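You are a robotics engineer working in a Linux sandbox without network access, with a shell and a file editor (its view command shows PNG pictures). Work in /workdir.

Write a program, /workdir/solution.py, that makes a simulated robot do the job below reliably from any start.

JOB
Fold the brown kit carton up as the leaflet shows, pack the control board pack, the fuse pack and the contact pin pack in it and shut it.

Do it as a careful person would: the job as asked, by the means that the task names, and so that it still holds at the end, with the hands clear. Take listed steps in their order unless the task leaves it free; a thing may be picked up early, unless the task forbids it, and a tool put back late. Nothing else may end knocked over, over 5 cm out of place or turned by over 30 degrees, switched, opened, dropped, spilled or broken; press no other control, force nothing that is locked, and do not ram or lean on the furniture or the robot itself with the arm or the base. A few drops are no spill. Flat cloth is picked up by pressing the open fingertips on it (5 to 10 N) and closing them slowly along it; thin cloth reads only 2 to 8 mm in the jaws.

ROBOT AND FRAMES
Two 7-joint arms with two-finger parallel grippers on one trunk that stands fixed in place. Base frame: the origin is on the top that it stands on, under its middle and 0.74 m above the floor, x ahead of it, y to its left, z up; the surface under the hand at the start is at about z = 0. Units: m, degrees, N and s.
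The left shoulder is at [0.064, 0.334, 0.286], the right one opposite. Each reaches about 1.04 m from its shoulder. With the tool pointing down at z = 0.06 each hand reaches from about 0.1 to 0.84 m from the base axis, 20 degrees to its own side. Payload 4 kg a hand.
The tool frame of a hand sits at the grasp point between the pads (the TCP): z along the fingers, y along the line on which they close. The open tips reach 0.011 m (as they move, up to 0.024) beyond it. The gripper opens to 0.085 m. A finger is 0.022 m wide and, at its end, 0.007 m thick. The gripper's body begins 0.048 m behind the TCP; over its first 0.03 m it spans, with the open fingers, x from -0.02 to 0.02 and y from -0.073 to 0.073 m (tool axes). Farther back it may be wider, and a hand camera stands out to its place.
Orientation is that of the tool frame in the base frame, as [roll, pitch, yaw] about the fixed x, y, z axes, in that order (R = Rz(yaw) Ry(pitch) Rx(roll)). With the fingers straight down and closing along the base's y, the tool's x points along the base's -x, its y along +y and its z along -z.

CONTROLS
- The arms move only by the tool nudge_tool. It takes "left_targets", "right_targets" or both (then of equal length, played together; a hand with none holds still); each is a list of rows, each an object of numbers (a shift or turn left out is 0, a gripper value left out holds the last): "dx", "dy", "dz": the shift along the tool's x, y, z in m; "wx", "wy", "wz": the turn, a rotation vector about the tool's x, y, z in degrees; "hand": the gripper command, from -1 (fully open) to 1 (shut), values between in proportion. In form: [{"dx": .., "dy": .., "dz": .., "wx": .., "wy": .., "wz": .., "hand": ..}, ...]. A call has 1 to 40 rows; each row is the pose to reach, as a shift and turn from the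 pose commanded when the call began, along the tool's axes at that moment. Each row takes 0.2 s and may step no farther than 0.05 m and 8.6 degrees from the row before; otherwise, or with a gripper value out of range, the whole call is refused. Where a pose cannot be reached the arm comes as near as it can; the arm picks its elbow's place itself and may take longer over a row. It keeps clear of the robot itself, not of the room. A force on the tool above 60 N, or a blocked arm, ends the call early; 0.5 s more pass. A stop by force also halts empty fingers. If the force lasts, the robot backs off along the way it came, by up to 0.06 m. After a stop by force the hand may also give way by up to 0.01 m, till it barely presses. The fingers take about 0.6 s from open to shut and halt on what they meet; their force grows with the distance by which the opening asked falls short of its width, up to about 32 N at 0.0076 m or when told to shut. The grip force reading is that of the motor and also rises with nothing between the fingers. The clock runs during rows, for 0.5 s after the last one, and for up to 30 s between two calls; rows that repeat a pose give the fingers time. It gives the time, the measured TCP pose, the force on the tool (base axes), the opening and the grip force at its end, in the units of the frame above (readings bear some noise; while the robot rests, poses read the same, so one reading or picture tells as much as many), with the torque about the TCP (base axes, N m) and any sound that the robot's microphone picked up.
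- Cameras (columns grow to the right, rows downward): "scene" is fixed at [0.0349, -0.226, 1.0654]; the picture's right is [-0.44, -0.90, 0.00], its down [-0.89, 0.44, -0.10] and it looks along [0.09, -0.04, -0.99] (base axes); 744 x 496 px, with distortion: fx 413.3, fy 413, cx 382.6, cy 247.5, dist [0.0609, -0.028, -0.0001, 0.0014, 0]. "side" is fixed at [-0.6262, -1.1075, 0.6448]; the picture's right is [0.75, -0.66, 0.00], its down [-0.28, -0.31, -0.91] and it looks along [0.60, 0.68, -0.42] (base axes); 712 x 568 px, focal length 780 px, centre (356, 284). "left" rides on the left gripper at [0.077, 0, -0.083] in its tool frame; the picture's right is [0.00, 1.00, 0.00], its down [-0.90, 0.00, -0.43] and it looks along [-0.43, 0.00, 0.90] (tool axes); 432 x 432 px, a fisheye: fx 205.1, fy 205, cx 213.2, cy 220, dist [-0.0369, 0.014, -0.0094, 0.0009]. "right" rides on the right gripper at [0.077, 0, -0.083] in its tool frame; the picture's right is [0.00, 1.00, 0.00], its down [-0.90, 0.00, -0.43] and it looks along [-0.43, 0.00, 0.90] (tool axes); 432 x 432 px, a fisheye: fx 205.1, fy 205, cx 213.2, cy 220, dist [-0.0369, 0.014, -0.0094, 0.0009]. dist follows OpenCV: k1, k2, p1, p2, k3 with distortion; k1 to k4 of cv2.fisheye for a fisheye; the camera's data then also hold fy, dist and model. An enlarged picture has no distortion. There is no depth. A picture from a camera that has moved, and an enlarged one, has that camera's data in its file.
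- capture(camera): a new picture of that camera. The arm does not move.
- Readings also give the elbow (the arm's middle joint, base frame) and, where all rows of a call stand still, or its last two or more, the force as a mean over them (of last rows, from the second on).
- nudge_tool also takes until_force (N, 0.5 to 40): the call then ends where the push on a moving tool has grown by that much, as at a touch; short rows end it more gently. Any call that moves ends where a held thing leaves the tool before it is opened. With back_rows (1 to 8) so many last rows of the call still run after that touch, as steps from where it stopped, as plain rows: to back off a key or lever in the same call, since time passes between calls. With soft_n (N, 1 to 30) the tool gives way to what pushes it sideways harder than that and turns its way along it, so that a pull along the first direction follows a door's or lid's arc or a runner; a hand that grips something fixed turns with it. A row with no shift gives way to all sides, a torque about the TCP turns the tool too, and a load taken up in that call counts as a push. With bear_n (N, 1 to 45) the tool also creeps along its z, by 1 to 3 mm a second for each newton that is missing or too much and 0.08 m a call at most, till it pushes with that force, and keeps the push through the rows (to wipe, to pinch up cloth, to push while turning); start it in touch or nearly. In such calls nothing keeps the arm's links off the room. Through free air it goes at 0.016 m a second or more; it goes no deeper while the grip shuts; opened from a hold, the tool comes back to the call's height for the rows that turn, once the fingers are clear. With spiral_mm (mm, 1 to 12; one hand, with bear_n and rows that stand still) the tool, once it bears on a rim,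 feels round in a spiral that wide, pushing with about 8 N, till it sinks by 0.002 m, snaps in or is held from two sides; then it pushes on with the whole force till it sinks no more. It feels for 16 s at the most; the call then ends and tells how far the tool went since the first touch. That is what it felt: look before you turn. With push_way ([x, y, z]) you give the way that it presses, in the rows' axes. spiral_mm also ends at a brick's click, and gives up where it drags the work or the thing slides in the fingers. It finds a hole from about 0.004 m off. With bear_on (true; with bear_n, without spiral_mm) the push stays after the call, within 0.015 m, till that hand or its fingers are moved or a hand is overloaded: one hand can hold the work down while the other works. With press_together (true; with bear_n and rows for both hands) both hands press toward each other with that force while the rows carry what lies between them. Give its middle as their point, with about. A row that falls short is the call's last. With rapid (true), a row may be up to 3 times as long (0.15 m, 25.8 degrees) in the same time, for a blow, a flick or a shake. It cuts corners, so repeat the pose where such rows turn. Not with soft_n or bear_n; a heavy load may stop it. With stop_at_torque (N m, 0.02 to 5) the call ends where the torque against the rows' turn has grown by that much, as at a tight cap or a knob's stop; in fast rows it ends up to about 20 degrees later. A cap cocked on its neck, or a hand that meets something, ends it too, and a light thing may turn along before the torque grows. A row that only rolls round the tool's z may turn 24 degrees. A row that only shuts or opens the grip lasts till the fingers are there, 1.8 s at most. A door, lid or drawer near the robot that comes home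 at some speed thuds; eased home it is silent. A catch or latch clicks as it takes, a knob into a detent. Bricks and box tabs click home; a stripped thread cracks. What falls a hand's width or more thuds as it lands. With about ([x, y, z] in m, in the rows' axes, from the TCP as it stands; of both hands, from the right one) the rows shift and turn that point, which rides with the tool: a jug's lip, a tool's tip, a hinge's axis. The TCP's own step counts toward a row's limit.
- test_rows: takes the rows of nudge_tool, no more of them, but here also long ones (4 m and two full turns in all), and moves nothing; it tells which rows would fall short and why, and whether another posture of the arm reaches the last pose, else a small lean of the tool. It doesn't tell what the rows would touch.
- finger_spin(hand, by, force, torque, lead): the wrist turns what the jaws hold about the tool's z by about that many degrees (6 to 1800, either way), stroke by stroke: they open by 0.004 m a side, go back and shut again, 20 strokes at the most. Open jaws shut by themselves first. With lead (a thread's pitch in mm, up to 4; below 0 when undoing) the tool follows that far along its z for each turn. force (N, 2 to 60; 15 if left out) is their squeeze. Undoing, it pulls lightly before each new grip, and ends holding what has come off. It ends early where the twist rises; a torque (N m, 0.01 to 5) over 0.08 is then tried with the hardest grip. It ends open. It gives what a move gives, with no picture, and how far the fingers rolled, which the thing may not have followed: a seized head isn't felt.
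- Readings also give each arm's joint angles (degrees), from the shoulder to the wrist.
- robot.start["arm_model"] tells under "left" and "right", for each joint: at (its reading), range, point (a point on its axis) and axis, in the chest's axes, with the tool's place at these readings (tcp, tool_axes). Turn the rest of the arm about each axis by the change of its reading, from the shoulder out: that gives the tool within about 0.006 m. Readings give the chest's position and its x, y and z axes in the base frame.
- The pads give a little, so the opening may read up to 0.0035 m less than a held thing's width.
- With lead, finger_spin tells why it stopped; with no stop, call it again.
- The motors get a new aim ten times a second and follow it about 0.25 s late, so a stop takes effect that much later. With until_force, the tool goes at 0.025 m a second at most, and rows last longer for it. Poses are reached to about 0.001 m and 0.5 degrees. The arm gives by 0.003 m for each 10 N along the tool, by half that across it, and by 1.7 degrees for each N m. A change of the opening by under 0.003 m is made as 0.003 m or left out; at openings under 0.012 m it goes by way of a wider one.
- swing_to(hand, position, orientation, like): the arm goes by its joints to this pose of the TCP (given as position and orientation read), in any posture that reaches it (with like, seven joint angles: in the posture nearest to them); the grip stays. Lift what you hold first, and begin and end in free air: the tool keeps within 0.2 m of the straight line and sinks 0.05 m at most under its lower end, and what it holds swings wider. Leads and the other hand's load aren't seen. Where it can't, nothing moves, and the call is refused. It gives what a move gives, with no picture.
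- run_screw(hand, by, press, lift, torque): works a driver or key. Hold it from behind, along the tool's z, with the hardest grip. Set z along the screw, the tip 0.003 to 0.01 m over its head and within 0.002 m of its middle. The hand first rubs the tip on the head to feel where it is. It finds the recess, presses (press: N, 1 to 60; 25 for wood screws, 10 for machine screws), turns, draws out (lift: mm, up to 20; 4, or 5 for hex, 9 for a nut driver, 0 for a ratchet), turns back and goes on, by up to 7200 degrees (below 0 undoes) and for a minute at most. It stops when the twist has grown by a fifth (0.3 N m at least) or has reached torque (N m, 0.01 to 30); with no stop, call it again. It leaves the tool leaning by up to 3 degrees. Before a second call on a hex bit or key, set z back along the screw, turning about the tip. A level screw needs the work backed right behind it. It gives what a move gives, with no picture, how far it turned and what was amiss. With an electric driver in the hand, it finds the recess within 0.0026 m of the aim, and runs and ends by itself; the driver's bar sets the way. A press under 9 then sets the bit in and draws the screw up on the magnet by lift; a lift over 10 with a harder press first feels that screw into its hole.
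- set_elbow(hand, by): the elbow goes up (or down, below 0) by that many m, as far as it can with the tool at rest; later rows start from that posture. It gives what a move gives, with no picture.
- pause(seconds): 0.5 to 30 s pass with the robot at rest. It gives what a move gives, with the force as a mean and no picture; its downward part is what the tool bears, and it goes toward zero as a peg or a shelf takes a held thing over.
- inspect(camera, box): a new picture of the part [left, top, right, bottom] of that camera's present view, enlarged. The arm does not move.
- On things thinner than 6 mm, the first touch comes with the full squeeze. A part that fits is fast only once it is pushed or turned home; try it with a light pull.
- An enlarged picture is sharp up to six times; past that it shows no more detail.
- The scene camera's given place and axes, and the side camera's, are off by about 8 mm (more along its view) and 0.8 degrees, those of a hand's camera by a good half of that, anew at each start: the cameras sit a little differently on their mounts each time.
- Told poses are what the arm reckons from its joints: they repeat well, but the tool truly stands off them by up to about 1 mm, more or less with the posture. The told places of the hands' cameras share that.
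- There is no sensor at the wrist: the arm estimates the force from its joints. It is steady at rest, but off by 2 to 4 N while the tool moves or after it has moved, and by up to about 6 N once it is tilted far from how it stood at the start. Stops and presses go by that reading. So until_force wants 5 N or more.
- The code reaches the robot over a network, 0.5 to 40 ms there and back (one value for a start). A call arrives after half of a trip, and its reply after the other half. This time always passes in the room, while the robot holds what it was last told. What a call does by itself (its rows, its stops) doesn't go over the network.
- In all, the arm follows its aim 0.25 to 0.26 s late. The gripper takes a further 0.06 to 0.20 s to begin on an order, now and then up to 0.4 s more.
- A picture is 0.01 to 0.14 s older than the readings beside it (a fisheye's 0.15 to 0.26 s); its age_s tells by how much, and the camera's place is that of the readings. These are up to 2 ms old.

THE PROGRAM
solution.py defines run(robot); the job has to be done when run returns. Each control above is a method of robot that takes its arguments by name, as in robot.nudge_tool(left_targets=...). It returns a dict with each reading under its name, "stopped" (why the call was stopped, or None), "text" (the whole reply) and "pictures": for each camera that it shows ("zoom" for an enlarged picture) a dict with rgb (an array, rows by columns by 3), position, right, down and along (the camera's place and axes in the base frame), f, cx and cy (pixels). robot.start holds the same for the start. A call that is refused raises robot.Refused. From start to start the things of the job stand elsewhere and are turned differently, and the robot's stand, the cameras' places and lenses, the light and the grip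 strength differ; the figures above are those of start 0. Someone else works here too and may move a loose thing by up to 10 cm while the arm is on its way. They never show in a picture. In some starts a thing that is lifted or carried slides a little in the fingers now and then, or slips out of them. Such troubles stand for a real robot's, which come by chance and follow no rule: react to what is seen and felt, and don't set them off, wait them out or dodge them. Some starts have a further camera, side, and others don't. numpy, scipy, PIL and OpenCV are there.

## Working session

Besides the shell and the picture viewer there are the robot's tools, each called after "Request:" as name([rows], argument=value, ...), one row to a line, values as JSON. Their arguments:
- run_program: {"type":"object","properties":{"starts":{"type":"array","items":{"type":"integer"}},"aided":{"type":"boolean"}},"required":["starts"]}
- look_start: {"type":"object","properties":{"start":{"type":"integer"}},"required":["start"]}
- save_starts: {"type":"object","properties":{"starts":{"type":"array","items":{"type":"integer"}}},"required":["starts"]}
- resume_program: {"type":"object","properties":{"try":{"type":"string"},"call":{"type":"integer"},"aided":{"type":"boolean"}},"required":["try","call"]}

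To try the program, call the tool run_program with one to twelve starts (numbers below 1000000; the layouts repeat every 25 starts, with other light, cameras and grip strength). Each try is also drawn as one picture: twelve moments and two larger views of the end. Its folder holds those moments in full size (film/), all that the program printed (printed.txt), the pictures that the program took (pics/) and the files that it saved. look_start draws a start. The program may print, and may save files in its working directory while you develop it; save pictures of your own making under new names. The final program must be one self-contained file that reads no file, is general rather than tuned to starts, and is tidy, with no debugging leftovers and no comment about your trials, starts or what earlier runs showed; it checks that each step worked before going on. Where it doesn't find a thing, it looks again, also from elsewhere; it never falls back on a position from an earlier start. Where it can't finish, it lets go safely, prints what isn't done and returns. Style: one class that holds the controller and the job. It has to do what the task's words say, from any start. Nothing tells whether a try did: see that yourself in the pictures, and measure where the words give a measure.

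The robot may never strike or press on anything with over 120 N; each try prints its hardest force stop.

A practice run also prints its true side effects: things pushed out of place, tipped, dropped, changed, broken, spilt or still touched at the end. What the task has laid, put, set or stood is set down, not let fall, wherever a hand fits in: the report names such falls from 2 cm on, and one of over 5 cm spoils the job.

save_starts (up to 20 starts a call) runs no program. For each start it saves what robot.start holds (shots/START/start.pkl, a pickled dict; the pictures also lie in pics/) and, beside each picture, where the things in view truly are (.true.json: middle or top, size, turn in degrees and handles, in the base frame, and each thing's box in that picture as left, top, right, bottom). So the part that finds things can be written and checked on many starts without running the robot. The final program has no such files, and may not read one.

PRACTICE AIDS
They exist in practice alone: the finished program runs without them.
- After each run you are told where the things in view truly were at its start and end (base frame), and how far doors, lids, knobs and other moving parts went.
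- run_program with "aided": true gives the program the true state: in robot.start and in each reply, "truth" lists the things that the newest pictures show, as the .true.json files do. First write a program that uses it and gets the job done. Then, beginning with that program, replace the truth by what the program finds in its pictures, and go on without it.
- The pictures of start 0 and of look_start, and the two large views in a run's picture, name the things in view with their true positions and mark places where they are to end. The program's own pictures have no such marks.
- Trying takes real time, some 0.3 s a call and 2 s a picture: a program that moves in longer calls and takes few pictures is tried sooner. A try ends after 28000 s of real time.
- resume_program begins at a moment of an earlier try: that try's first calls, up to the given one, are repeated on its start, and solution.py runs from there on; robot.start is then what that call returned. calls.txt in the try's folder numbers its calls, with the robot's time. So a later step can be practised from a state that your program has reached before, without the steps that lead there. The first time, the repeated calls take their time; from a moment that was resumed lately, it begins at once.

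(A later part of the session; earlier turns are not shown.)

```bash
cd /workdir/dev; sed -n 1,400p p2_vision.py
```

```text
    # ------------------------------------------------------------------ pictures

    def view_of(self, camera, picture):
        """Sorts a picture's pixels by colour, once the camera's cast, which the table shows, is taken out."""
        red, green, blue = cv2.split(cv2.GaussianBlur(picture["rgb"].astype(np.float32), (0, 0), 0.6) + 4)
        reddish, bluish = np.log(red / green), np.log(blue / green)
        table = (reddish < -0.17) & (np.abs(bluish) < 0.2) & (green > 45)
        if table.sum() > 3000:
            table &= reddish < np.sort(reddish[table])[1500] + 0.17
            self.casts[camera] = (np.median(reddish[table]) + 0.38, np.median(bluish[table]) - 0.02, np.median(green[table]))
        to_red, to_blue, light = self.casts.get(camera, (0.0, 0.0, 115.0))
        reddish, bluish = reddish - to_red, bluish - to_blue
        kinds = np.select(
            [green < 0.22 * light, (reddish > 0.14) & (bluish > -0.06), (reddish < -0.25) & (bluish < -0.17),
             (reddish < -0.12) & (bluish > 0.19), reddish < np.where(green > 0.4 * light, -0.2, -0.3),
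             ((reddish > 0.06) | (red > 245)) & (bluish < -0.19) & (bluish > -1.1),
             (np.abs(reddish) < 0.12) & (np.abs(bluish) < 0.16) & (green > 1.1 * light)],
            [UNKNOWN, PINK, GREEN, BLUE, TABLE, BROWN, WHITE], UNKNOWN).astype(np.uint8)
        pose = frame(np.column_stack([picture[axis] for axis in ("right", "down", "along")]), picture["position"])
        lens = {key: picture[key] for key in ("f", "fy", "cx", "cy", "dist", "model") if key in picture}
        view = View(camera, pose, lens, picture["rgb"].astype(np.float32), kinds)
        balls = np.concatenate([self.mounts, *(np.column_stack([self.balls_now(hand), RADII]) for hand in HANDS)])
        offsets, robot = balls[:, :3] - pose[:3, 3], np.zeros_like(kinds)
        for pixel, depth, radius in zip(self.pixels(view, balls[:, :3]), offsets @ pose[:3, 2], balls[:, 3]):
            if depth > 0.12:
                cv2.circle(robot, np.clip(pixel, -2000, 2000).astype(int), int(lens["f"] * (radius + 0.02) / depth), 1, -1)
        kinds[(kinds == WHITE) & (robot > 0)] = BY_ARM
        return view

    def look(self, *cameras):
        """Pictures are older than the readings, so the arms first come to rest."""
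        self.note(self.robot.pause(seconds=0.5))
        return [self.view_of(camera, self.robot.capture(camera=camera)["pictures"][camera]) for camera in cameras]

    def pixels(self, view, points, error=None):
        """Where points show in a view, given how far its camera sits off its told pose."""
        error = self.camera_errors[view.camera] if error is None else error
        axes = view.pose[:3, :3] @ Rotation.from_rotvec(error[3:]).as_matrix()
        local = (points - apply(view.pose, error[:3])) @ axes
        lens, k = view.lens, view.lens.get("dist", (0,) * 5)
        if lens.get("model") == "fisheye":
            radius = np.hypot(local[..., :1], local[..., 1:2]) + 1e-9
            angle = np.arctan2(radius, local[..., 2:])
            flat = local[..., :2] / radius * angle * np.polyval([*k[::-1], 1], np.minimum(angle, 1.15) ** 2)
        else:
            flat = local[..., :2] / np.maximum(local[..., 2:], 0.01)
            square = np.minimum((flat ** 2).sum(-1, keepdims=True), 1.5)
            skew = np.array([k[3], k[2]])
            flat = flat * (np.polyval([k[4], k[1], k[0], 1], square) + 2 * (flat @ skew)[..., None]) + square * skew
        return flat * (lens["f"], lens.get("fy", lens["f"])) + (lens["cx"], lens["cy"])

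    def kinds_at(self, view, points):
        return sample(view.kinds, self.pixels(view, points))

    def search(self, views, probes, seeds, yaws, pitch):
        """Places a thing on the table. A probe is some of its points and what each kind of pixel counts there.

        Starts at the seeds, `pitch` apart, with all the yaws. Gives the best pose and its score per point and view.
        """
        points = np.concatenate([probe for probe, _ in probes])
        gains = np.array([[gain.get(kind, 0) for kind in KINDS] for probe, gain in probes for _ in probe], np.float32)
        tries = np.array([(x, y, yaw) for (x, y) in seeds[:, :2] for yaw in yaws])
        steps = np.array(list(product((0, -1, 1), repeat=3))) * (pitch, pitch, yaws[1] - yaws[0])
        for finer in range(6):
            stride = 1 + int(len(tries) * len(points) // 600000)
            some, angles = np.arange(0, len(points), stride), np.radians(tries[:, 2:])
            x, y, z = points[some].T
            placed = np.stack(np.broadcast_arrays(tries[:, :1] + np.cos(angles) * x - np.sin(angles) * y,
                                                  tries[:, 1:2] + np.sin(angles) * x + np.cos(angles) * y, z), -1)
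            scores = np.mean([gains[some, self.kinds_at(view, placed)].mean(1) for view in views], axis=0)
            best = tries[np.argsort(-scores)[:6 if finer else 20]]
            tries = (best[:, None] + steps / 2 ** (finer + 1)).reshape(-1, 3)
        return on_table(*best[0]), scores.max()

    def seeds(self, views, kind, height, pitch, least=0.02):
        """Places on the table, `pitch` apart, round which at least this share of a view is of the kind."""
        stride = int(round(pitch / CELL))
        seen = np.max([self.kinds_at(view, MAP + height * UP) == kind for view in views], axis=0)
        share = cv2.blur(seen.astype(np.float32), (4 * stride + 1,) * 2)
        return MAP[::stride, ::stride][share[::stride, ::stride] > least]

    # ------------------------------------------------------------------ finding things

    def find_carton(self, views, turned=180):
        """Looks all over the table for the carton, as it is folded now and turned by so much at most. Tells whether it is in view."""
        upright, angles = frame(self.carton[:3, :3], CARD / 2 * UP), self.angles
        probes = [(self.carton_points(upright)[::3], {BROWN: 1, TABLE: -1.5})]
        seeds, found = self.seeds(views, BROWN, 0.02, 0.02, 0.15), [(15, self.carton)]
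        for first in range(-turned, turned, 60) if len(seeds) else ():
            self.carton = self.search(views, probes, seeds, np.arange(first, first + 60, 10), 0.02)[0] @ upright
            agreeing = self.fit(views, (0.02, 0.01, 0.005), {})
            self.angles = angles
            found.append((agreeing / (1 + 10 * self.mismatch(views)), self.carton))
        best = max(found, key=lambda pair: pair[0])
        self.carton = best[1]
        return best is not found[0]

    def find_pack(self, name, views):
        """Looks for a white label in a border of the pack's colour. Tells whether it is in view."""
        kind, (length, width, height) = PACKS[name][:2]
        ground = {TABLE: -1, BROWN: -1}
        probes = [(border(rectangle(length - 0.004, width - 0.004, height), 0.003), {kind: 1.5, **ground}),
                  (border(rectangle(0.74 * length, 0.72 * width, height), 0.003), {WHITE: 1, BY_ARM: 1, kind: 0.3, **ground}),
                  (border(rectangle(length + 0.005, width + 0.005, height), 0.004), {TABLE: 0.5, BROWN: 0.5, WHITE: -0.5})]
        best = (None, 0.45, None)
        for view in views:
            seeds = self.seeds([view], kind, height, 0.01, 0.04)
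            if len(seeds):
                found = self.search([view], probes, seeds, np.arange(0, 180, 20), 0.01)
                best = max(best, (*found, view), key=lambda entry: entry[1])
        pose, _, view = best
        if pose is None:
            return False
        pose[2, 3] = CARD * self.in_carton(pose)
        pose = self.centre_on_label(view, pose, length, width, height)
        self.packs[name] = shifted(pose, 0, 0, 180 * (abs(turn_between(self.packs.get(name, pose), pose)) > 90))
        return True

    def in_carton(self, pose):
        return (np.abs(apply(np.linalg.inv(self.carton), pose[:3, 3])[:2]) < (0.09, 0.075)).all()

    def centre_on_label(self, view, pose, length, width, height):
        """Shifts a pack's pose to where its label stands out most from its border."""
        rings = [border(rectangle(0.88 * length + more, 0.84 * width + more, height), 0.002) for more in (-0.003, 0.003)]
        for pitch in (0.003, 0.0012, 0.0005):
            poses = [shifted(pose, pitch * x, pitch * y, 800 * pitch * yaw) for x, y, yaw in product(range(-3, 4), range(-3, 4), (0, -1, 1))]
            label, rim = (sample(view.colours, self.pixels(view, np.array([apply(one, ring) for one in poses]))).min(-1).mean(1) for ring in rings)
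            pose = poses[(label - rim).argmax()] if (label - rim).max() > 12 else pose
        return pose

    def seek_pack(self, name):
        """Looks for a pack from above, then with the arms out of the way, then from near by all over the table."""
        found = self.find_pack(name, self.look("scene"))
        if not found:
            self.clear_view()
            found = self.find_pack(name, self.look(*self.camera_errors))
        for y, x in product((0, 0.3, -0.3, 0.55, -0.55), (0.25, 0.0)):
            found = found or self.find_pack(name, self.look_from(HANDS, np.array([x, y, 0]), range(0, 360, 45), 0.25))
        if not found:
            raise Stuck(f"the {name} is not to be seen")
        self.update_obstacles()

    def find_leaflet(self, views, seeds, yaw):
        """The leaflet is white with brown drawings. Gives its pose, near one of the seeds and this yaw, and a score."""
        views = [view._replace(kinds=view.kinds * ~cv2.dilate(self.cover(view, self.carton, self.angles)[0], None, iterations=4).astype(bool))
                 for view in views]

        def probes(margin):
            inner, outer = (LEAFLET + way * margin * np.sign(LEAFLET.mean(0) - LEAFLET) * (0.5, 1, 1) for way in (1, -1))
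            outer[:2] = LEAFLET[:2] + margin * np.array([(-1, -1, 0), (-1, 1, 0)])
            return [(fill(LEAFLET, 0.05), {WHITE: 0.6, BROWN: 2, TABLE: -2}), (border(outer, 0.02), {TABLE: 2, WHITE: -1}),
                    (border(inner, 0.02), {WHITE: 1, BY_ARM: 0.5, BROWN: -1, TABLE: -2})]

        pose, score = self.search(views, probes(0.012), seeds, yaw + np.arange(-40, 41, 10), 0.03)
        return self.search(views, probes(0.003), pose[None, :3, 3], turn_between(np.eye(4), pose) + np.array([-4, 0, 4]), 0.016)[0], score

    def track_leaflet(self, last):
        """Looks for the leaflet between where it should be and where it was last seen."""
        front = apply(self.leaflet, (-0.05, 0, 0))
        views = self.look_from(HANDS, front, range(0, 360, 45), 0.33) + self.look("scene")
        seeds = np.array([apply(pose, (x, y, 0)) for pose in poses_between(self.leaflet, last, 5) for x, y in product((-0.03, 0, 0.03), repeat=2)])
        self.leaflet = self.find_leaflet(views, seeds, turn_between(np.eye(4), self.leaflet))[0]
        self.update_obstacles()

    def map_table(self, views):
        """Finds the table, the leaflet on it, which faces the carton, and the wall behind that.

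        Where the table is not seen bare and nothing known lies on it, it is taken to bear something low.
        """
        bare = np.zeros(MAP.shape[:2], bool)
        for view in views:
            near = np.linalg.norm(MAP[..., :2] - view.pose[:2, 3], axis=-1) < 2.2 * view.pose[2, 3]
            bare |= (distance_in(distance_in(near & (self.kinds_at(view, MAP) == TABLE)) < 0.012) < 0.012)
        corners = np.round(cv2.boxPoints(cv2.minAreaRect(np.argwhere(bare)[:, ::-1].astype(np.float32)))).astype(np.int32)
        self.inland = distance_in(cv2.fillConvexPoly(np.zeros(bare.shape, np.uint8), corners, 1))

        places, scenes = MAP[::6, ::6][self.inland[::6, ::6] > 0.02], [view for view in views if view.camera == "scene"]
        sides = [(places[(way * (places - self.carton[:3, 3])[:, 0] > 0.08) & (self.inland[cells(places + (0.12 * way, 0, 0))] > 0)], 90 - 90 * way)
                 for way in (1, -1)]
        rough = max((self.find_leaflet(scenes, *side) for side in sides if len(side[0])), key=lambda found: found[1])[0]
        self.leaflet = self.leaflet_home = self.find_leaflet(views, rough[None, :3, 3], turn_between(np.eye(4), rough))[0]
        corners, base = MAP[0, 0] + CELL * np.pad(corners[:, ::-1], ((0, 0), (0, 1))), apply(self.leaflet, LEAFLET_BASE)
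        back = max(unit(corners - np.roll(corners, 1, axis=0)), key=lambda way: way @ self.leaflet[:3, 0])
        self.wall = (back, (np.concatenate([corners, base]) @ back).max())

        known = distance_to(np.concatenate([self.carton_points(), base, *(self.pack_points(name) for name in self.packs)])) < 0.025
        taken = distance_in(distance_in(~bare & ~known & (self.inland > 0.01)) < 0.012) < 0.012
        self.open = np.minimum(distance_in(~taken), distance_to(base))
        self.clutter = MAP[::2, ::2][(taken & (MAP[..., 0] > 0.14))[::2, ::2]] + 0.02 * UP
        self.update_obstacles()

    # ------------------------------------------------------------------ following the carton

    def cover(self, view, pose, angles):
        """The pixels that the carton covers in a view; and there the outlines of each panel's two faces."""
        faces = np.array([-UP, UP])[:, None] * CARD / 2
        points = np.concatenate([apply(pose @ panel_pose(name, angles), outline + faces) for name, outline in OUTLINES.items()], axis=1)
        outlines = np.split(self.pixels(view, points), np.cumsum([len(outline) for outline in OUTLINES.values()])[:-1], axis=1)
        covered = np.zeros(view.kinds.shape, np.uint8)
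        for face in (face for both in outlines for face in both):
            cv2.fillPoly(covered, [np.round(16 * np.clip(face, -2000, 2000)).astype(np.int32)], 1, shift=4)
        return covered, outlines

    def mismatch(self, views, angles=None):
        """Table seen where the carton should be and card that sticks out beyond it, as a share of the card seen on it."""
        right = wrong = 0.0
        for view in views:
            covered = self.cover(view, self.carton, angles or self.angles)[0]
            count, patches = cv2.connectedComponents((view.kinds == BROWN).astype(np.uint8))
            on_carton = np.bincount(patches[covered > 0], minlength=count)
            on_carton[0] = 0
            beside = cv2.dilate(covered, None, iterations=25) > cv2.dilate(covered, None, iterations=2)
            table = cv2.erode(covered & (view.kinds == TABLE), None)
            weight = 1 / (covered.sum() + 3000)
            right += weight * on_carton.sum()
            wrong += weight * (table.sum() + (on_carton[patches[beside]] > 20).sum())
        return (wrong + 0.001) / (right + 0.001)

    def edges(self, view, pose, angles, reach):
        """Pairs points of the carton's silhouette with the nearest change from card to background within `reach` m.

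        For each: its panel's number, its place in the blank, the way outward in the picture and the pixel of the change.
        """
        covered, outlines = self.cover(view, pose, angles)
        runs = np.concatenate([np.roll(both[0], -1, axis=0) - np.roll(both[0], 1, axis=0) for both in outlines])
        straight = np.concatenate([np.linalg.norm(np.diff(unit(np.diff([np.roll(outline, k, axis=0) for k in (-1, 0, 1)], axis=0)), axis=0)[0],
                                                  axis=1) < 0.05 for outline in OUTLINES.values()])
        usable = np.tile(straight & (np.linalg.norm(runs, axis=1) > 1.5), 2)
        normal = unit(np.concatenate([runs, -runs])[usable, ::-1] * (1, -1))
        panel = np.tile(np.repeat(np.arange(len(outlines)), [both.shape[1] for both in outlines]), 2)[usable]
        place = np.tile(np.concatenate(list(OUTLINES.values())), (2, 1))[usable]
        lower, upper = np.tile(np.concatenate(outlines, axis=1), (1, 2, 1))[:, usable]
        face = np.sign(((upper - lower) * normal).sum(1))[:, None]
        pixel, place = np.where(face > 0, upper, lower), place + face * CARD / 2 * UP
        outer = ~sample(covered, pixel[:, None] + np.array([1.6, 3, 5])[:, None] * normal[:, None]).any(1)
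        if not outer.any():
            return panel[:0], place[:0], normal[:0], pixel[:0]
        panel, place, normal, pixel = panel[outer], place[outer], normal[outer], pixel[outer]
        along = np.arange(-36, 36.1, 0.5)
        kinds = sample(view.kinds, pixel[:, None] + along[:, None] * normal[:, None])
        card, ground = kinds == BROWN, (kinds == TABLE) | (kinds == WHITE)
        scale = view.lens["f"] / np.linalg.norm(apply(pose, place * (1, 0.5, 1)) - view.pose[:3, 3], axis=1)
        good = (card & np.roll(card, 4, axis=1) & ~np.roll(card, -1, axis=1) & np.roll(ground, -6, axis=1) & np.roll(ground, -9, axis=1)
                & (np.abs(along) < np.clip(reach * scale + 1, 2, 29)[:, None]))
        found = good.any(1)
        panel, place, normal = panel[found], place[found], normal[found]
        pixel = pixel[found] + (along[np.where(good[found], np.abs(along), np.inf).argmin(1), None] + 0.5) * normal
        for _ in range(2 * found.any()):
            colours = sample(view.colours, pixel[:, None] + np.linspace(-3, 3, 13)[:, None] * normal[:, None])
            inside, outside = unit(colours[:, :2].mean(1) + 1), colours[:, -2:].mean(1)
            apart_from_card = outside - inside * (outside * inside).sum(1, keepdims=True)
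            share = np.einsum("nkc,nc->nk", colours[:, 2:-2], apart_from_card) / ((apart_from_card ** 2).sum(1, keepdims=True) + 1)
            pixel = pixel + 4.5 * np.clip(0.5 - share.mean(1, keepdims=True), -0.4, 0.4) * normal
        return panel, place, normal, pixel

    def fit(self, views, reaches, doubts, calibrate=False):
        """Adjusts the carton's pose and angles, and if asked the cameras' errors, to the edges in these views.

        `doubts` tells by how many degrees an angle may be off. Gives how many edge points agree.
        """
        cameras = list(self.camera_errors) if calibrate else []
        spread = np.r_[0.02, 0.02, 6, [doubts.get(name, 2.5 if abs(self.angles.get(name, 0)) > 5 else 0.5) for name in PANELS],
                       [0.005, 0.005, 0.007, 0.011, 0.011, 0.011] * len(cameras)]

        def unpack(values):
            values = values * spread
            angles = {name: self.angles.get(name, 0) + change for name, change in zip(PANELS, values[3:])}
            errors = {camera: self.camera_errors[camera] + change for camera, change in zip(cameras, values[3 + len(PANELS):].reshape(-1, 6))}
            return shifted(self.carton, *values[:3]), angles, errors

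        def misses(values):
            pose, angles, errors = unpack(values)
            poses = np.array([pose @ panel_pose(name, angles) for name in PANELS])
            return np.concatenate([((self.pixels(view, np.einsum("nij,nj->ni", poses[panel, :3, :3], place) + poses[panel, :3, 3],
                                                 errors.get(view.camera)) - pixel) * normal).sum(1)
                                   for view, (panel, place, normal, pixel) in zip(views, pairs)])

        values, told = np.zeros(len(spread)), dict(self.camera_errors)
        for reach in reaches:
            pose, angles, errors = unpack(values)
            self.camera_errors = {**told, **errors}
            pairs = [self.edges(view, pose, angles, reach) for view in views]
            self.camera_errors = told
            miss = misses(values)
            effect = np.column_stack([(misses(values + 0.01 * step) - miss) / 0.01 for step in np.eye(len(values))])
            change = np.zeros(len(values))
            for _ in range(8):
                weight = 0.25 / (1 + ((miss + effect @ change) / max(0.7, 200 * reach)) ** 2)
                change = -np.linalg.solve(effect.T @ (weight[:, None] * effect) + np.eye(len(values)), effect.T @ (weight * miss) + values)
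            values = values + change
        agreeing = int((np.abs(misses(values)) < 1.5).sum())
        self.carton, self.angles, errors = unpack(values)
        self.camera_errors = {**told, **errors}
        return agreeing

    def follow(self, views, folded):
        """Brings the carton's pose up to date, with the creases that were just folded. Tells whether the views bear it out."""
        sprung = [{**self.angles, "back": back, "lid": lid, "flap": 55} for back, lid in product(range(1, 90, 12), range(-30, 80, 12))]
        return (self.settle(views, self.angles, folded)
                or "lid" in folded and self.settle(views, min(sprung, key=partial(self.mismatch, views)), folded))

    def settle(self, views, angles, folded):
        """Fits the carton to the views from this guess of its angles, and keeps the result if it is a good one."""
        before, self.angles = (self.carton, self.angles), angles
        for _ in range(4):
            last = self.carton
            self.fit(views, (0.02, 0.012), {})
            self.angles = angles
            if apart(self.carton, last) < 0.003:
                break
        for name in folded:
            def doubt(angle):
                return self.mismatch(views, {**angles, name: angle}) + abs(angle - angles[name]) / 9000

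            self.angles = {**self.angles, name: min([angles[name], *range(-32, max(0, int(angles[name])) + 5, 6)], key=doubt)}
        agreeing = self.fit(views, (0.012, 0.006, 0.003, 0.002), dict.fromkeys(folded, 7))
        but_one = [self.mismatch(views[:k] + views[k + 1:]) for k in range(len(views)) if len(views) > 2]
        if agreeing > 25 and (self.mismatch(views) < 0.04 or min(but_one, default=1) < 0.008):
            return True
        self.carton, self.angles = before
        return False

    def track(self, cameras=HANDS, folded=()):
        """Looks where the carton is now; if these cameras do not show that, with more and from farther away."""
        views = self.look(*cameras)
        if not self.follow(views, folded):
            views += self.look(*(camera for camera in self.camera_errors if camera not in cameras))
            if not self.follow(views, folded) and not (self.find_carton(views, 60) and self.follow(views, folded)):
                self.clear_view()
                views = self.look(*self.camera_errors)
                if not self.find_carton(views, 60):
                    raise Stuck("the carton is not to be seen")
                if not self.follow(views, folded) and not self.follow(views, [name for name in PANELS if self.angles.get(name, 0) > 5]):
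                    raise Stuck("the carton does not look as it should")
        self.update_obstacles()

    # ------------------------------------------------------------------ the first look

    def clear_view(self):
        """Takes both arms out to their sides."""
        self.unpin()
        for hand in HANDS:
            self.park(hand, np.tile([0.3, 0.0, 0.5], (1, len(RADII), 1)))

    def look_from(self, hands, target, yaws, height):
        """Takes a hand's camera to where it looks at the target, and gives what it sees."""
        moves = []
        for hand, yaw, lean, x, y in product(hands, yaws, (0, 18, -18), (-0.06, 0, 0.06, 0.14), (-0.1, 0, 0.1)):
            closing = turn(UP, yaw)[:, 1]
            step = Step(frame(tool_axes(closing, lean * np.cross(closing, UP)), (target[0] + x, target[1] + y, height)), self.aim[hand].width)
            eye, way = apply(step.pose, (0.077, 0, -0.083)), step.pose[:3, :3] @ (-0.2, 0, 1)
            moves.append(Move(hand, [step], (np.linalg.norm(eye - way * eye[2] / way[2] - target) / 0.1) ** 2, None))
        for plan in self.lone_plans(moves, -0.015)[:2]:
            self.make_way(plan)
            if self.travel(plan.move.hand, plan.joints[0]):
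                return self.look(plan.move.hand)
        return []

    def calibrate(self):
        """The flat blank, seen from all round, tells how each camera sits. Gives the views; none if the blank was moved."""
        scene = self.look("scene")
        if not self.find_carton(scene):
            return []
        by_scene, close = self.carton, []
        for hand in HANDS:
            for yaw, height in ((0, 0.13), (90, 0.2), (180, 0.13), (270, 0.2)):
                close += self.look_from([hand], self.at(0, 0.04), (yaw, yaw - 25, yaw + 25), height)
        self.clear_view()
        scene += self.look("scene")
        self.fit(scene[1:], (0.02, 0.008, 0.004), {})
        if np.abs(self.carton - by_scene)[:3, 3].max() > 0.004 or self.mismatch(scene) > 0.15 or not self.find_carton(close):
            return []
        self.camera_errors["scene"] = self.camera_errors["scene"] + np.r_[(self.carton - by_scene)[:3, 3] @ scene[0].pose[:3, :3], 0, 0, 0]
        self.fit(scene + close, (0.015, 0.008, 0.004, 0.003, 0.002), {}, calibrate=True)
        self.angles = dict.fromkeys(PANELS, 0.0)
        return scene + close if self.mismatch(close) < 0.04 else []

    def survey(self):
        views = [self.view_of("scene", self.robot.start["pictures"]["scene"])]
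        self.find_carton(views)
        self.map_table(views)
        self.play({hand: [moved(self.aim[hand], 0.05 * UP)] for hand in HANDS})
        self.clear_view()
        views += self.look("scene")
        self.find_carton(views[1:])
        self.map_table(views)
        for _ in range(3):
            more = self.calibrate()
            if more:
                if self.across[0] < 0:
                    self.carton = self.carton @ np.diag([-1, 1, 1, 1])
                for hand, y in zip(HANDS, (0.4, -0.5)):
                    more += self.look_from([hand], np.array([0.3, y, 0]), range(0, 360, 45), 0.36)
                for name in PACKS:
                    self.find_pack(name, views + more)
                return self.map_table(views + more)
        raise Stuck("the flat carton is not to be seen")
```

```bash
cd /workdir/dev; cat foot_dev.py; cat t0.py mk.sh ed.py lg.sh; cat fake.py | head -120
```

```text
import time as _t, os
from PIL import Image
np.set_printoptions(precision=4,suppress=True,linewidth=200)
_LOG=open('log.txt','w')
def print(*a,end='\n'):
    _LOG.write(' '.join(map(str,a))+end);_LOG.flush()
class Spy:
    def __init__(s,r): s.r=r;s.start=r.start;s.Refused=r.Refused;s.truth={};s.n=0;s.take(r.start);s.verbose=False
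    def take(s,r):
        s.fresh={t['name'].replace('brown kit carton ',''):t for t in r.get('truth') or []}; s.truth.update(s.fresh)
    def __getattr__(s,k):
        def f(**a):
            try: r=getattr(s.r,k)(**a)
            except s.Refused as e:
                print('  REFUSED',k,a.get('hand'),str(e)[:160]); raise
            s.n+=1; s.take(r)
            ex=[l for l in r['text'].split('\n') if not l.startswith(('time','left_','right_','chest','left joints','right joints')) and 'of its own' not in l]
            ex=[e for e in ex if e and e!='taken' and 'stops so far' not in e and 'as much as was asked' not in e]
            if ex: print('  #%d'%s.n,k,[e[:200] for e in ex])
            return r
        return f
class Dev(CartonPacker):
    loud=False; rescue=False; watch=None; show=()
    def __init__(s,robot):
        super().__init__(Spy(robot)); s.pics0=robot.start['pictures']; s.records=[]; s.aided=bool(robot.start.get('truth')); s.c0=_t.process_time()
    def T(s): return '#%d t%.0f c%.0f'%(s.robot.n,s.state['time'],_t.process_time()-s.c0)
    def local(s,p): return np.round(apply(np.linalg.inv(s.carton),p)*1000+(0,0,1.5),1)
    def play(s,paths,pace=0.02,**o):
        ok=super().play(paths,pace,**o)
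        if s.loud==2:
            s.robot.capture(camera='scene'); s.seen=dict(s.robot.fresh); pose,ang=s.true_state()
            if pose is not None: print('   w',[round(ang.get(x,999)) for x in('back','lid','flap')],s.local(pose[:3,3])[:2],'%.1f'%turn_between(s.carton,pose),end=' ')
        if s.loud or not ok and not o:
            for h in paths: print('  '+s.T(),h[0],'tip',s.local(tip_of(s.measured(h))),'lag',np.round(s.carton[:3,:3].T@s.lag(h)*1000,1),'F',np.round(s.carton[:3,:3].T@s.state[h+'_force'],0),'w',s.state[h+'_grip_width'],'' if ok else 'SHORT')
        return ok
    def names(s,side):
        far='right' if side>0 else 'left'; near='left' if side>0 else 'right'
        m={'front':'front wall','rim':'wall top','inner':'inner wall','back':'back wall','lid':'lid','flap':'lid flap'}
        for e,t in(('far',far),('near',near)):
            m.update({e+' side':t+' side',e+' front ear':t+' front ear',e+' back ear':t+' back ear',e+' wing':t+' lid wing'})
        return m
    def look(s,*cams):
        out=[]
        for c in cams:
            v=super().look(c)[0]; s.seen.update(s.robot.fresh); out.append(v)
            s.shots.append(dict(n=s.robot.n,camera=c,joints={h:s.state[h+'_joint angles'] for h in HANDS},widths={h:s.aim[h].width for h in HANDS}))
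        return out
    seen={}; shots=[]
    def true_state(s):
        seen=s.seen; T=seen.get('brown kit carton')
        if not T: return None,{}
        a=np.radians(T['yaw']); side=1 if np.cos(a)>0 else -1; c=np.array(T['centre'][:2]); src=[(0,0)];dst=[c]
        for n,p in(('front wall',(0,-.0767)),('back wall',(0,.0767)),('right side',(.0916,0)),('left side',(-.0916,0))):
            if n in seen: src.append(p);dst.append(seen[n]['pivot'][:2])
        def res(x):
            R=np.array([[np.cos(x[2]),-np.sin(x[2])],[np.sin(x[2]),np.cos(x[2])]])
            return np.r_[(np.array(src)@R.T+x[:2]-dst).ravel(),0.1*(x[2]-a)]
        x=least_squares(res,[*c,a]).x; a=x[2]
        return frame(np.column_stack([side*np.array([np.cos(a),np.sin(a),0]),(-np.sin(a),np.cos(a),0),UP]),(*x[:2],CARD/2)),{k:seen[n]['now'] for k,n in s.names(side).items() if n in seen}
    def report(s,what,folded=(),failed=False):
        pose,ang=s.true_state()
        if pose is None: print(s.T(),what,s.carton[:2,3],{k:round(s.angles[k]) for k in folded}); return
        e=np.round((s.carton-pose)[:2,3]*1000,1); y=turn_between(pose,s.carton)
        off={k:(round(s.angles[k]),round(v)) for k,v in ang.items() if k in folded or abs(s.angles[k]-v)>(14 if 'ear' in k or k in('rim','inner') else 5)}
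        bad=failed or apart(pose,s.carton)>0.004 or any(abs(a-b)>20 for k,(a,b) in off.items() if k not in('rim','inner'))
        if bad or off or apart(pose,s.carton)>0.0025 or what!='track': print(s.T(),'BADVISION' if bad else '',what,pose[:2,3].round(3),'%.0f'%np.degrees(pose[1,0]),'err',e,'%.1f'%y,off or '','shots%d'%len(s.shots) if len(s.shots)>2 else '')
        if bad and s.rescue: s.carton=pose; s.angles={**s.angles,**ang}; s.update_obstacles()
        return pose,ang
    def track(s,cameras=HANDS,folded=()):
        s.seen={}; s.shots=[]; rec=dict(n=s.robot.n,carton=s.carton,angles=s.angles,folded=list(folded),errors=dict(s.camera_errors),casts=dict(s.casts),shots=s.shots); failed=False; old=s.carton
        try: super().track(cameras,folded)
        except Stuck as e:
            print(s.T(),'TRACK FAILED',e); failed=True
            if not(s.aided and s.rescue): raise
        finally:
            rec['got']=(s.carton,s.angles); rec['truth']=s.true_state(); s.records.append(rec); _p.dump(s.records,open('records.pkl','wb'))
        s.report('moved%.0f'%(1000*apart(old,s.carton)) if apart(old,s.carton)>0.005 else 'track',folded,failed)
    def survey(s):
        try: super().survey()
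        except Stuck as e:
            print('SURVEY FAILED',e); raise
        s.report('survey'); len(s.packs)<3 and print('packs',list(s.packs))
        _p.dump({k:getattr(s,k) for k in('wall','inland','open','clutter','leaflet','packs','carton','camera_errors')},open('map.pkl','wb'))
    def find_pack(s,name,views):
        ok=super().find_pack(name,views); t=s.robot.truth.get(name)
        if ok and t and len(views)==1:
            e=(s.packs[name][:2,3]-t['centre'][:2])*1000; y=(turn_between(np.eye(4),s.packs[name])-t['yaw']+90)%180-90
            if np.abs(e).max()>2.5 or abs(y)>2: print('  pack err',name.split()[-2],views[0].camera,e.round(1),'%.1f'%y)
        if not ok: print(s.T(),'pack not seen',name.split()[-2],[v.camera for v in views][:3])
        return ok
    def track_leaflet(s,last):
        e=s.leaflet; super().track_leaflet(last); t=s.robot.truth.get('leaflet'); f=lambda p:'%s %.1f'%(p[:2,3].round(3),turn_between(np.eye(4),p))
        if t: p=on_table(*t['centre'][:2],t['yaw']+90); t=f(shifted(p,*(-.0965*p[:2,0]),0))+' tilt %s'%t['tilt']
        print(s.T(),'leaflet from',f(last),'aim',f(e),'seen',f(s.leaflet),'true',t)
    def zoom(s,cam,p,half=0.16):
        c=s.pics0.get(cam) or s.pics0['scene']; cam=cam if cam in s.pics0 else 'scene'
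        q=(np.array(p)-c['position'])@np.array([c['right'],c['down'],c['along']]).T
        u,v,w=c['cx']+c['f']*q[0]/q[2],c['cy']+c['f']*q[1]/q[2],c['f']*half/q[2]; H,W=c['rgb'].shape[:2]
        s.robot.inspect(camera=cam,box=[int(max(0,u-w)),int(max(0,v-.75*w)),int(min(W-1,u+w)),int(min(H-1,v+.75*w))])
    def route(s,hand,goal,width,direct,ceiling=None):
        r=super().route(hand,goal,width,direct,ceiling)
        if ceiling and (not r and ceiling>.3 or r and os.environ.get('V')): print(s.T(),'low route',ceiling,r and len(r),s.forward(hand,s.joints(hand))[0][:2,3].round(2),s.forward(hand,goal)[0][:2,3].round(2))
        return r
    def stage(s,plan,pin):
        z=lambda st:' '.join('%.1f'%v for v in s.carton[:3,:2].T@st.pose[:3,2])+' '+'uv'[int(abs(s.lengthwise@st.pose[:3,1])>.7)]
        print(s.T(),'==',s.now,plan.move.hand[0],z(plan.move.steps[0]),'c%.1f'%plan.cost,*(('pin','%.2f,%.2f'%pin.move.tag[:2],z(pin.move.steps[0]),'c%.1f'%pin.cost) if pin else ()))
        return super().stage(plan,pin)
    def do(s,hand,stroke,shift=0.0):
        w=s.watch and s.watch(s,stroke)
        if not w: return super().do(hand,stroke,shift)
        n,names=w; parts=[stroke.steps[k:k+n] for k in range(0,len(stroke.steps),n)]
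        for k,p in enumerate(parts):
            super().do(hand,Stroke(p,stroke.pace,stroke.hold if k==len(parts)-1 else 0),shift)
            s.robot.capture(camera=hand); s.seen=dict(s.robot.fresh); ang=s.true_state()[1]
            print('   w',hand[0],s.local(tip_of(s.measured(hand))),'lag',np.round(s.carton[:3,:3].T@s.lag(hand)*1000,1),'F',np.round(s.carton[:3,:3].T@s.state[hand+'_force'],0),'%.0f'%(1000*s.state[hand+'_grip_width']),[round(ang.get(x,999)) for x in names])
    def make(s,fold):
        s.now=fold.name; s.works=fold.works.__name__; super().make(fold); s.save()
        if fold.name in('near back ear','rim','lid'): s.zoom('side',s.at(0,0,0.03),0.17)
    def shut(s,*a):
        s.loud=2*s.aided
        try: super().shut(*a)
        finally: s.loud=False
    def save(s): _p.dump({k:{h:tuple(v) for h,v in s.aim.items()} if k=='aim' else getattr(s,k) for k in STATE},open('state%d.pkl'%s.robot.n,'wb'))
    def load(s,path):
        for k,v in _p.load(open(path,'rb')).items(): setattr(s,k,{h:Step(*x) for h,x in v.items()} if k=='aim' else v)
        s.pics0={'scene':s.robot.capture(camera='scene')['pictures']['scene']}; s.aided=True; s.update_obstacles()
    def hands_off(s):
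        e=_s.exc_info()[1]
        if e: print(s.T(),'TROUBLE',e)
        super().hands_off()
    def station_for(s,fold):
        p=super().station_for(fold); print(s.T(),'station',fold.name,p[:2,3].round(3),'%.0f'%np.degrees(p[1,0]),'here' if p is s.carton else ''); return p
    def set_aside(s,name,swept):
        super().set_aside(name,swept); print(s.T(),'aside',name.split()[-2],s.packs[name][:2,3].round(2))
    def pack(s,name):
        super().pack(name); print(s.T(),'packed',name.split()[-2],(s.packed[name][:2,3]*1000).round(0)); s.save()
STATE=('aim','pinning','carrying','carton','planned','angles','leaflet','leaflet_home','clutter','packs','packed','casts','camera_errors','wall','inland','open')
import pickle as _p, sys as _s
def run(robot):
    d=Dev(robot)
    try: trial(d)
    except Stuck as e: print('STUCK',e)
    except Exception:
        import traceback; print(traceback.format_exc())
    print(d.T(),'END')
def trial(d): d.run()
#!/bin/bash
cd /workdir; cat dev/p0_head.py dev/p1_motion.py $(ls dev/p2_vision.py 2>/dev/null) dev/p3_job.py dev/foot_dev.py dev/${1:-t.py} > solution.py; python3 -m py_compile solution.py
def sub(f,a,b,n=1):
    s=open(f).read(); assert s.count(a)>=1,(f,a); open(f,'w').write(s.replace(a,b) if n==0 else s.replace(a,b,n))
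def between(f,a,b,new):
    s=open(f).read(); i=s.index(a); j=s.index(b,i) if b else len(s); open(f,'w').write(s[:i]+new+s[j:])
H,M,V,J,D=['/workdir/dev/'+f for f in('p0_head.py','p1_motion.py','p2_vision.py','p3_job.py','foot_dev.py')]
#!/bin/bash
# lg.sh RUN : only what is unusual
W=${W:-170} /workdir/dev/logs.sh $1 "REFUSED|   w | == | track .*err|aside|packed|station|heard: click|${2:-xxxx}"
# offline stand-in: kinematics only, for checking the planner
import sys,os; sys.path.insert(0,'/workdir/dev'); os.chdir('/tmp')
from common import *
src=open(os.environ.get('SOL','/workdir/solution.py')).read(); G={}; exec(compile(src,'solution.py','exec'),G); globals().update({k:v for k,v in G.items() if k not in('print','project','run')})
import builtins; G['print']=builtins.print
class Fake:
    class Refused(Exception): pass
    def __init__(s,i):
        s.start=start(i); s.T=truth(i); s.start['truth']=s.tr(); s.k=CartonPacker(s); s.q={h:s.k.joints(h) for h in HANDS}; s.cmd={h:s.k.aim[h].pose for h in HANDS}; s.w={h:.085 for h in HANDS}; s.t=0
    def tr(s): return [dict(t) for t in s.T.values()]
    def reply(s,text=''):
        r=dict(stopped=None,text=text,time=s.t,truth=s.tr(),pictures=s.start['pictures'])
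        for h in HANDS:
            T=s.cmd[h].copy(); low=tip_of(Step(T,s.w[h]))[2]+tip_corner(T[:3,:3],-UP)[2]
            if low<-0.004: T[2,3]+=0.003-low
            r.update({h+'_position':T[:3,3].tolist(),h+'_orientation':Rotation.from_matrix(T[:3,:3]).as_euler('xyz',degrees=True).tolist(),h+'_force':[0,0,0],h+'_grip_width':s.w[h],h+'_joint angles':np.degrees(s.q[h]).round(1).tolist()})
        return r
    def nudge_tool(s,**a):
        text=''
        for h in HANDS:
            C=s.cmd[h]
            for r in a.get(h+'_targets',[]):
                T=C@frame(Rotation.from_rotvec([r['wx'],r['wy'],r['wz']],degrees=True).as_matrix(),[r['dx'],r['dy'],r['dz']])
                q,m=s.k.inverse(h,s.q[h][None],T[None],4); s.q[h]=q[0]; s.cmd[h]=T; s.w[h]=(1-r['hand'])/2*WIDE
                if m[0]>0.003: text='out of reach'; break
        s.t+=0.5+0.2*max(len(a.get(h+'_targets',[])) for h in HANDS)
        return s.reply(text)
    def swing_to(s,hand,position,orientation,like):
        s.t+=0.7+np.abs(np.radians(like)-s.q[hand]).max(); s.q[hand]=np.radians(like); s.cmd[hand]=s.k.forward(hand,s.q[hand])[0]; return s.reply()
    def capture(s,**a): return s.reply()
    inspect=pause=capture
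class FakeDev(G['Dev']):
    def lag(s,h):
        f=sys._getframe(1); n=f.f_code.co_name; L=f.f_locals
        return (L['depth']*UP*.9 if 'early' in L else .006*UP) if n=='pin' else (L['wanted']*L['out'] if 'wanted' in L else .003*UP) if n=='lift' else .003*UP if n=='drag' else np.zeros(3)
    def measured(s,h):
        m=super().measured(h); f=sys._getframe(1)
        return Step(m.pose,m.width+.008) if f.f_code.co_name in('pick','holds') else m
    def note(s,r): s.state=r; s.sounds.append('click'); return r
    def zoom(s,*a): pass
    def save(s): pass
    def look(s,*c): return []
    def track(s,*a,**k): s.update_obstacles()
    def track_leaflet(s,last):
        s.leaflet=toward(s.leaflet,last,min(1,0.014/max(1e-6,np.linalg.norm((last-s.leaflet)[:2,3])))); s.update_obstacles(); print('leaflet',s.leaflet[:2,3].round(3))
    def find_pack(s,n,v): return True
    def find_leaflet(s,*a): return (s.leaflet,1) if not a[0] else super().find_leaflet(*a)
    def survey(s):
        T=s.robot.r.T; s.seen=T; s.carton,_=s.true_state(); s.clear_view()
        def put(t): return on_table(*t['centre'][:2],t['yaw'])
        i=s.robot.r.i
        for j in range(i%25,200,25):
            if os.path.exists('/workdir/shots/%d'%j): T={**truth(j),**T}
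        s.packs={n:put(T[n]) for n in PACKS if n in T}
        V=[s.view_of('scene',s.robot.start['pictures']['scene'])]; s.map_table(V)
        cl=[np.zeros((0,3))]; away=np.ones(MAP.shape[:2],bool)
        for n,t in T.items():
            if 'size' not in t or 'carton' in n or n=='inside' or n in PACKS: continue
            x,y,z=t['size']; P=apply(put(t),fill(rectangle(x,y,0.02),0.005)); away[cells(P)]=False
            if n=='leaflet':
                p=on_table(t['centre'][0]+float(os.environ.get('PUSH',0)),t['centre'][1]+float(os.environ.get('PUSHY',0)),float(os.environ.get('YAW',t['yaw']+90))); s.leaflet=s.leaflet_home=shifted(p,*(-.0965*p[:2,0]),0)
                s.wall=(np.array([1.,0,0]),{10:.53,20:.58}.get(i%25,.625))
            else: cl.append(P[::4])
        for x,y in((0,0),(.064,.334),(.064,-.334)): away[np.linalg.norm(MAP[...,:2]-(x,y),axis=-1)<.06]=False
        s.clutter=np.concatenate(cl); s.open=distance_in(away); s.update_obstacles()
        print('start',s.carton[:2,3].round(2),'%.0f'%np.degrees(s.carton[1,0]),'side',np.sign(s.lengthwise[1]),{n.split()[-2]:p[:2,3].round(2).tolist() for n,p in s.packs.items()})
    def stage(s,plan,pin):
        s.costs=getattr(s,'costs','')+' %s:%.1f'%(''.join(w[0] for w in s.now.split()),plan.cost+(pin.cost if pin else 0))
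        if os.environ.get('V'): return super().stage(plan,pin)
        return CartonPacker.stage(s,plan,pin)
    def folds(s):
        F=super().folds()
        if os.environ.get('ORDER'): F=[F[k] for k in (0,2,3,1,4,5)]+F[6:]
        return F
    def shut(s,*a): CartonPacker.shut(s,*a)
    def run(s):
        super().run(); print(getattr(s,'costs',''))
G['Dev']=FakeDev
if __name__=='__main__':
    for i in eval(sys.argv[1]):
        print('-----',i); f=Fake(i); f.i=i; G['run'](f); sys.stdout.flush()
```

```bash
cd /workdir/dev; cp -r /workdir/dev /tmp/dev_bak10; cat rp.py; cat st.py | head -30; ls ../runs | tail -14
```

```text
# rp.py RUN_START.. : replays the recorded looks
import sys; sys.path.insert(0,'/workdir/dev')
from rec import *
for run in sys.argv[1:]:
    R=Run(run); d=R.d; bad=0
    for r in R.records:
        if r['truth'][0] is None or os.environ.get('F') and os.environ['F'] not in r['folded']: continue
        V=R.setup(r); n=next((n for n in (2,3) if n<=len(V) and d.follow(V[:n],r['folded'])),None)
        if n is None and len(V)>3: n=6 if d.find_carton(V[3:],60) and d.follow(V[3:],r['folded']) else None
        pose,ang=r['truth']; off={k:(round(d.angles[k]),round(v)) for k,v in ang.items() if abs(d.angles[k]-v)>9 and 'ear' not in k and k not in('rim','inner')}
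        if n!=len(V) or apart(pose,d.carton)>.004 or off and r['folded']: print(run,r['n'],len(V),'->',n,'%.1f'%(1000*apart(pose,d.carton)),off,r['folded'],flush=True)
import sys; sys.path.insert(0,'/workdir/dev')
from fake import *
def loaded(run,n):
    i=int(run.split('start')[1]); f=Fake(i%25); f.i=i; d=FakeDev(f); d.load('/workdir/runs/%s/state%d.pkl'%(run,n)); return d

def mapped(run):
    i=int(run.split('start')[1]); f=Fake(i%25); f.i=i; d=FakeDev(f)
    for k,v in pickle.load(open('/workdir/runs/%s/map.pkl'%run,'rb')).items(): setattr(d,k,v)
    d.leaflet_home=d.leaflet; d.update_obstacles(); d.clear_view(); return d
077_start49
077_start59
078_start26
078_start29
078_start31
078_start32
078_start33
078_start38
078_start40
078_start42
078_start43
078_start46
078_start50
078_start59
```

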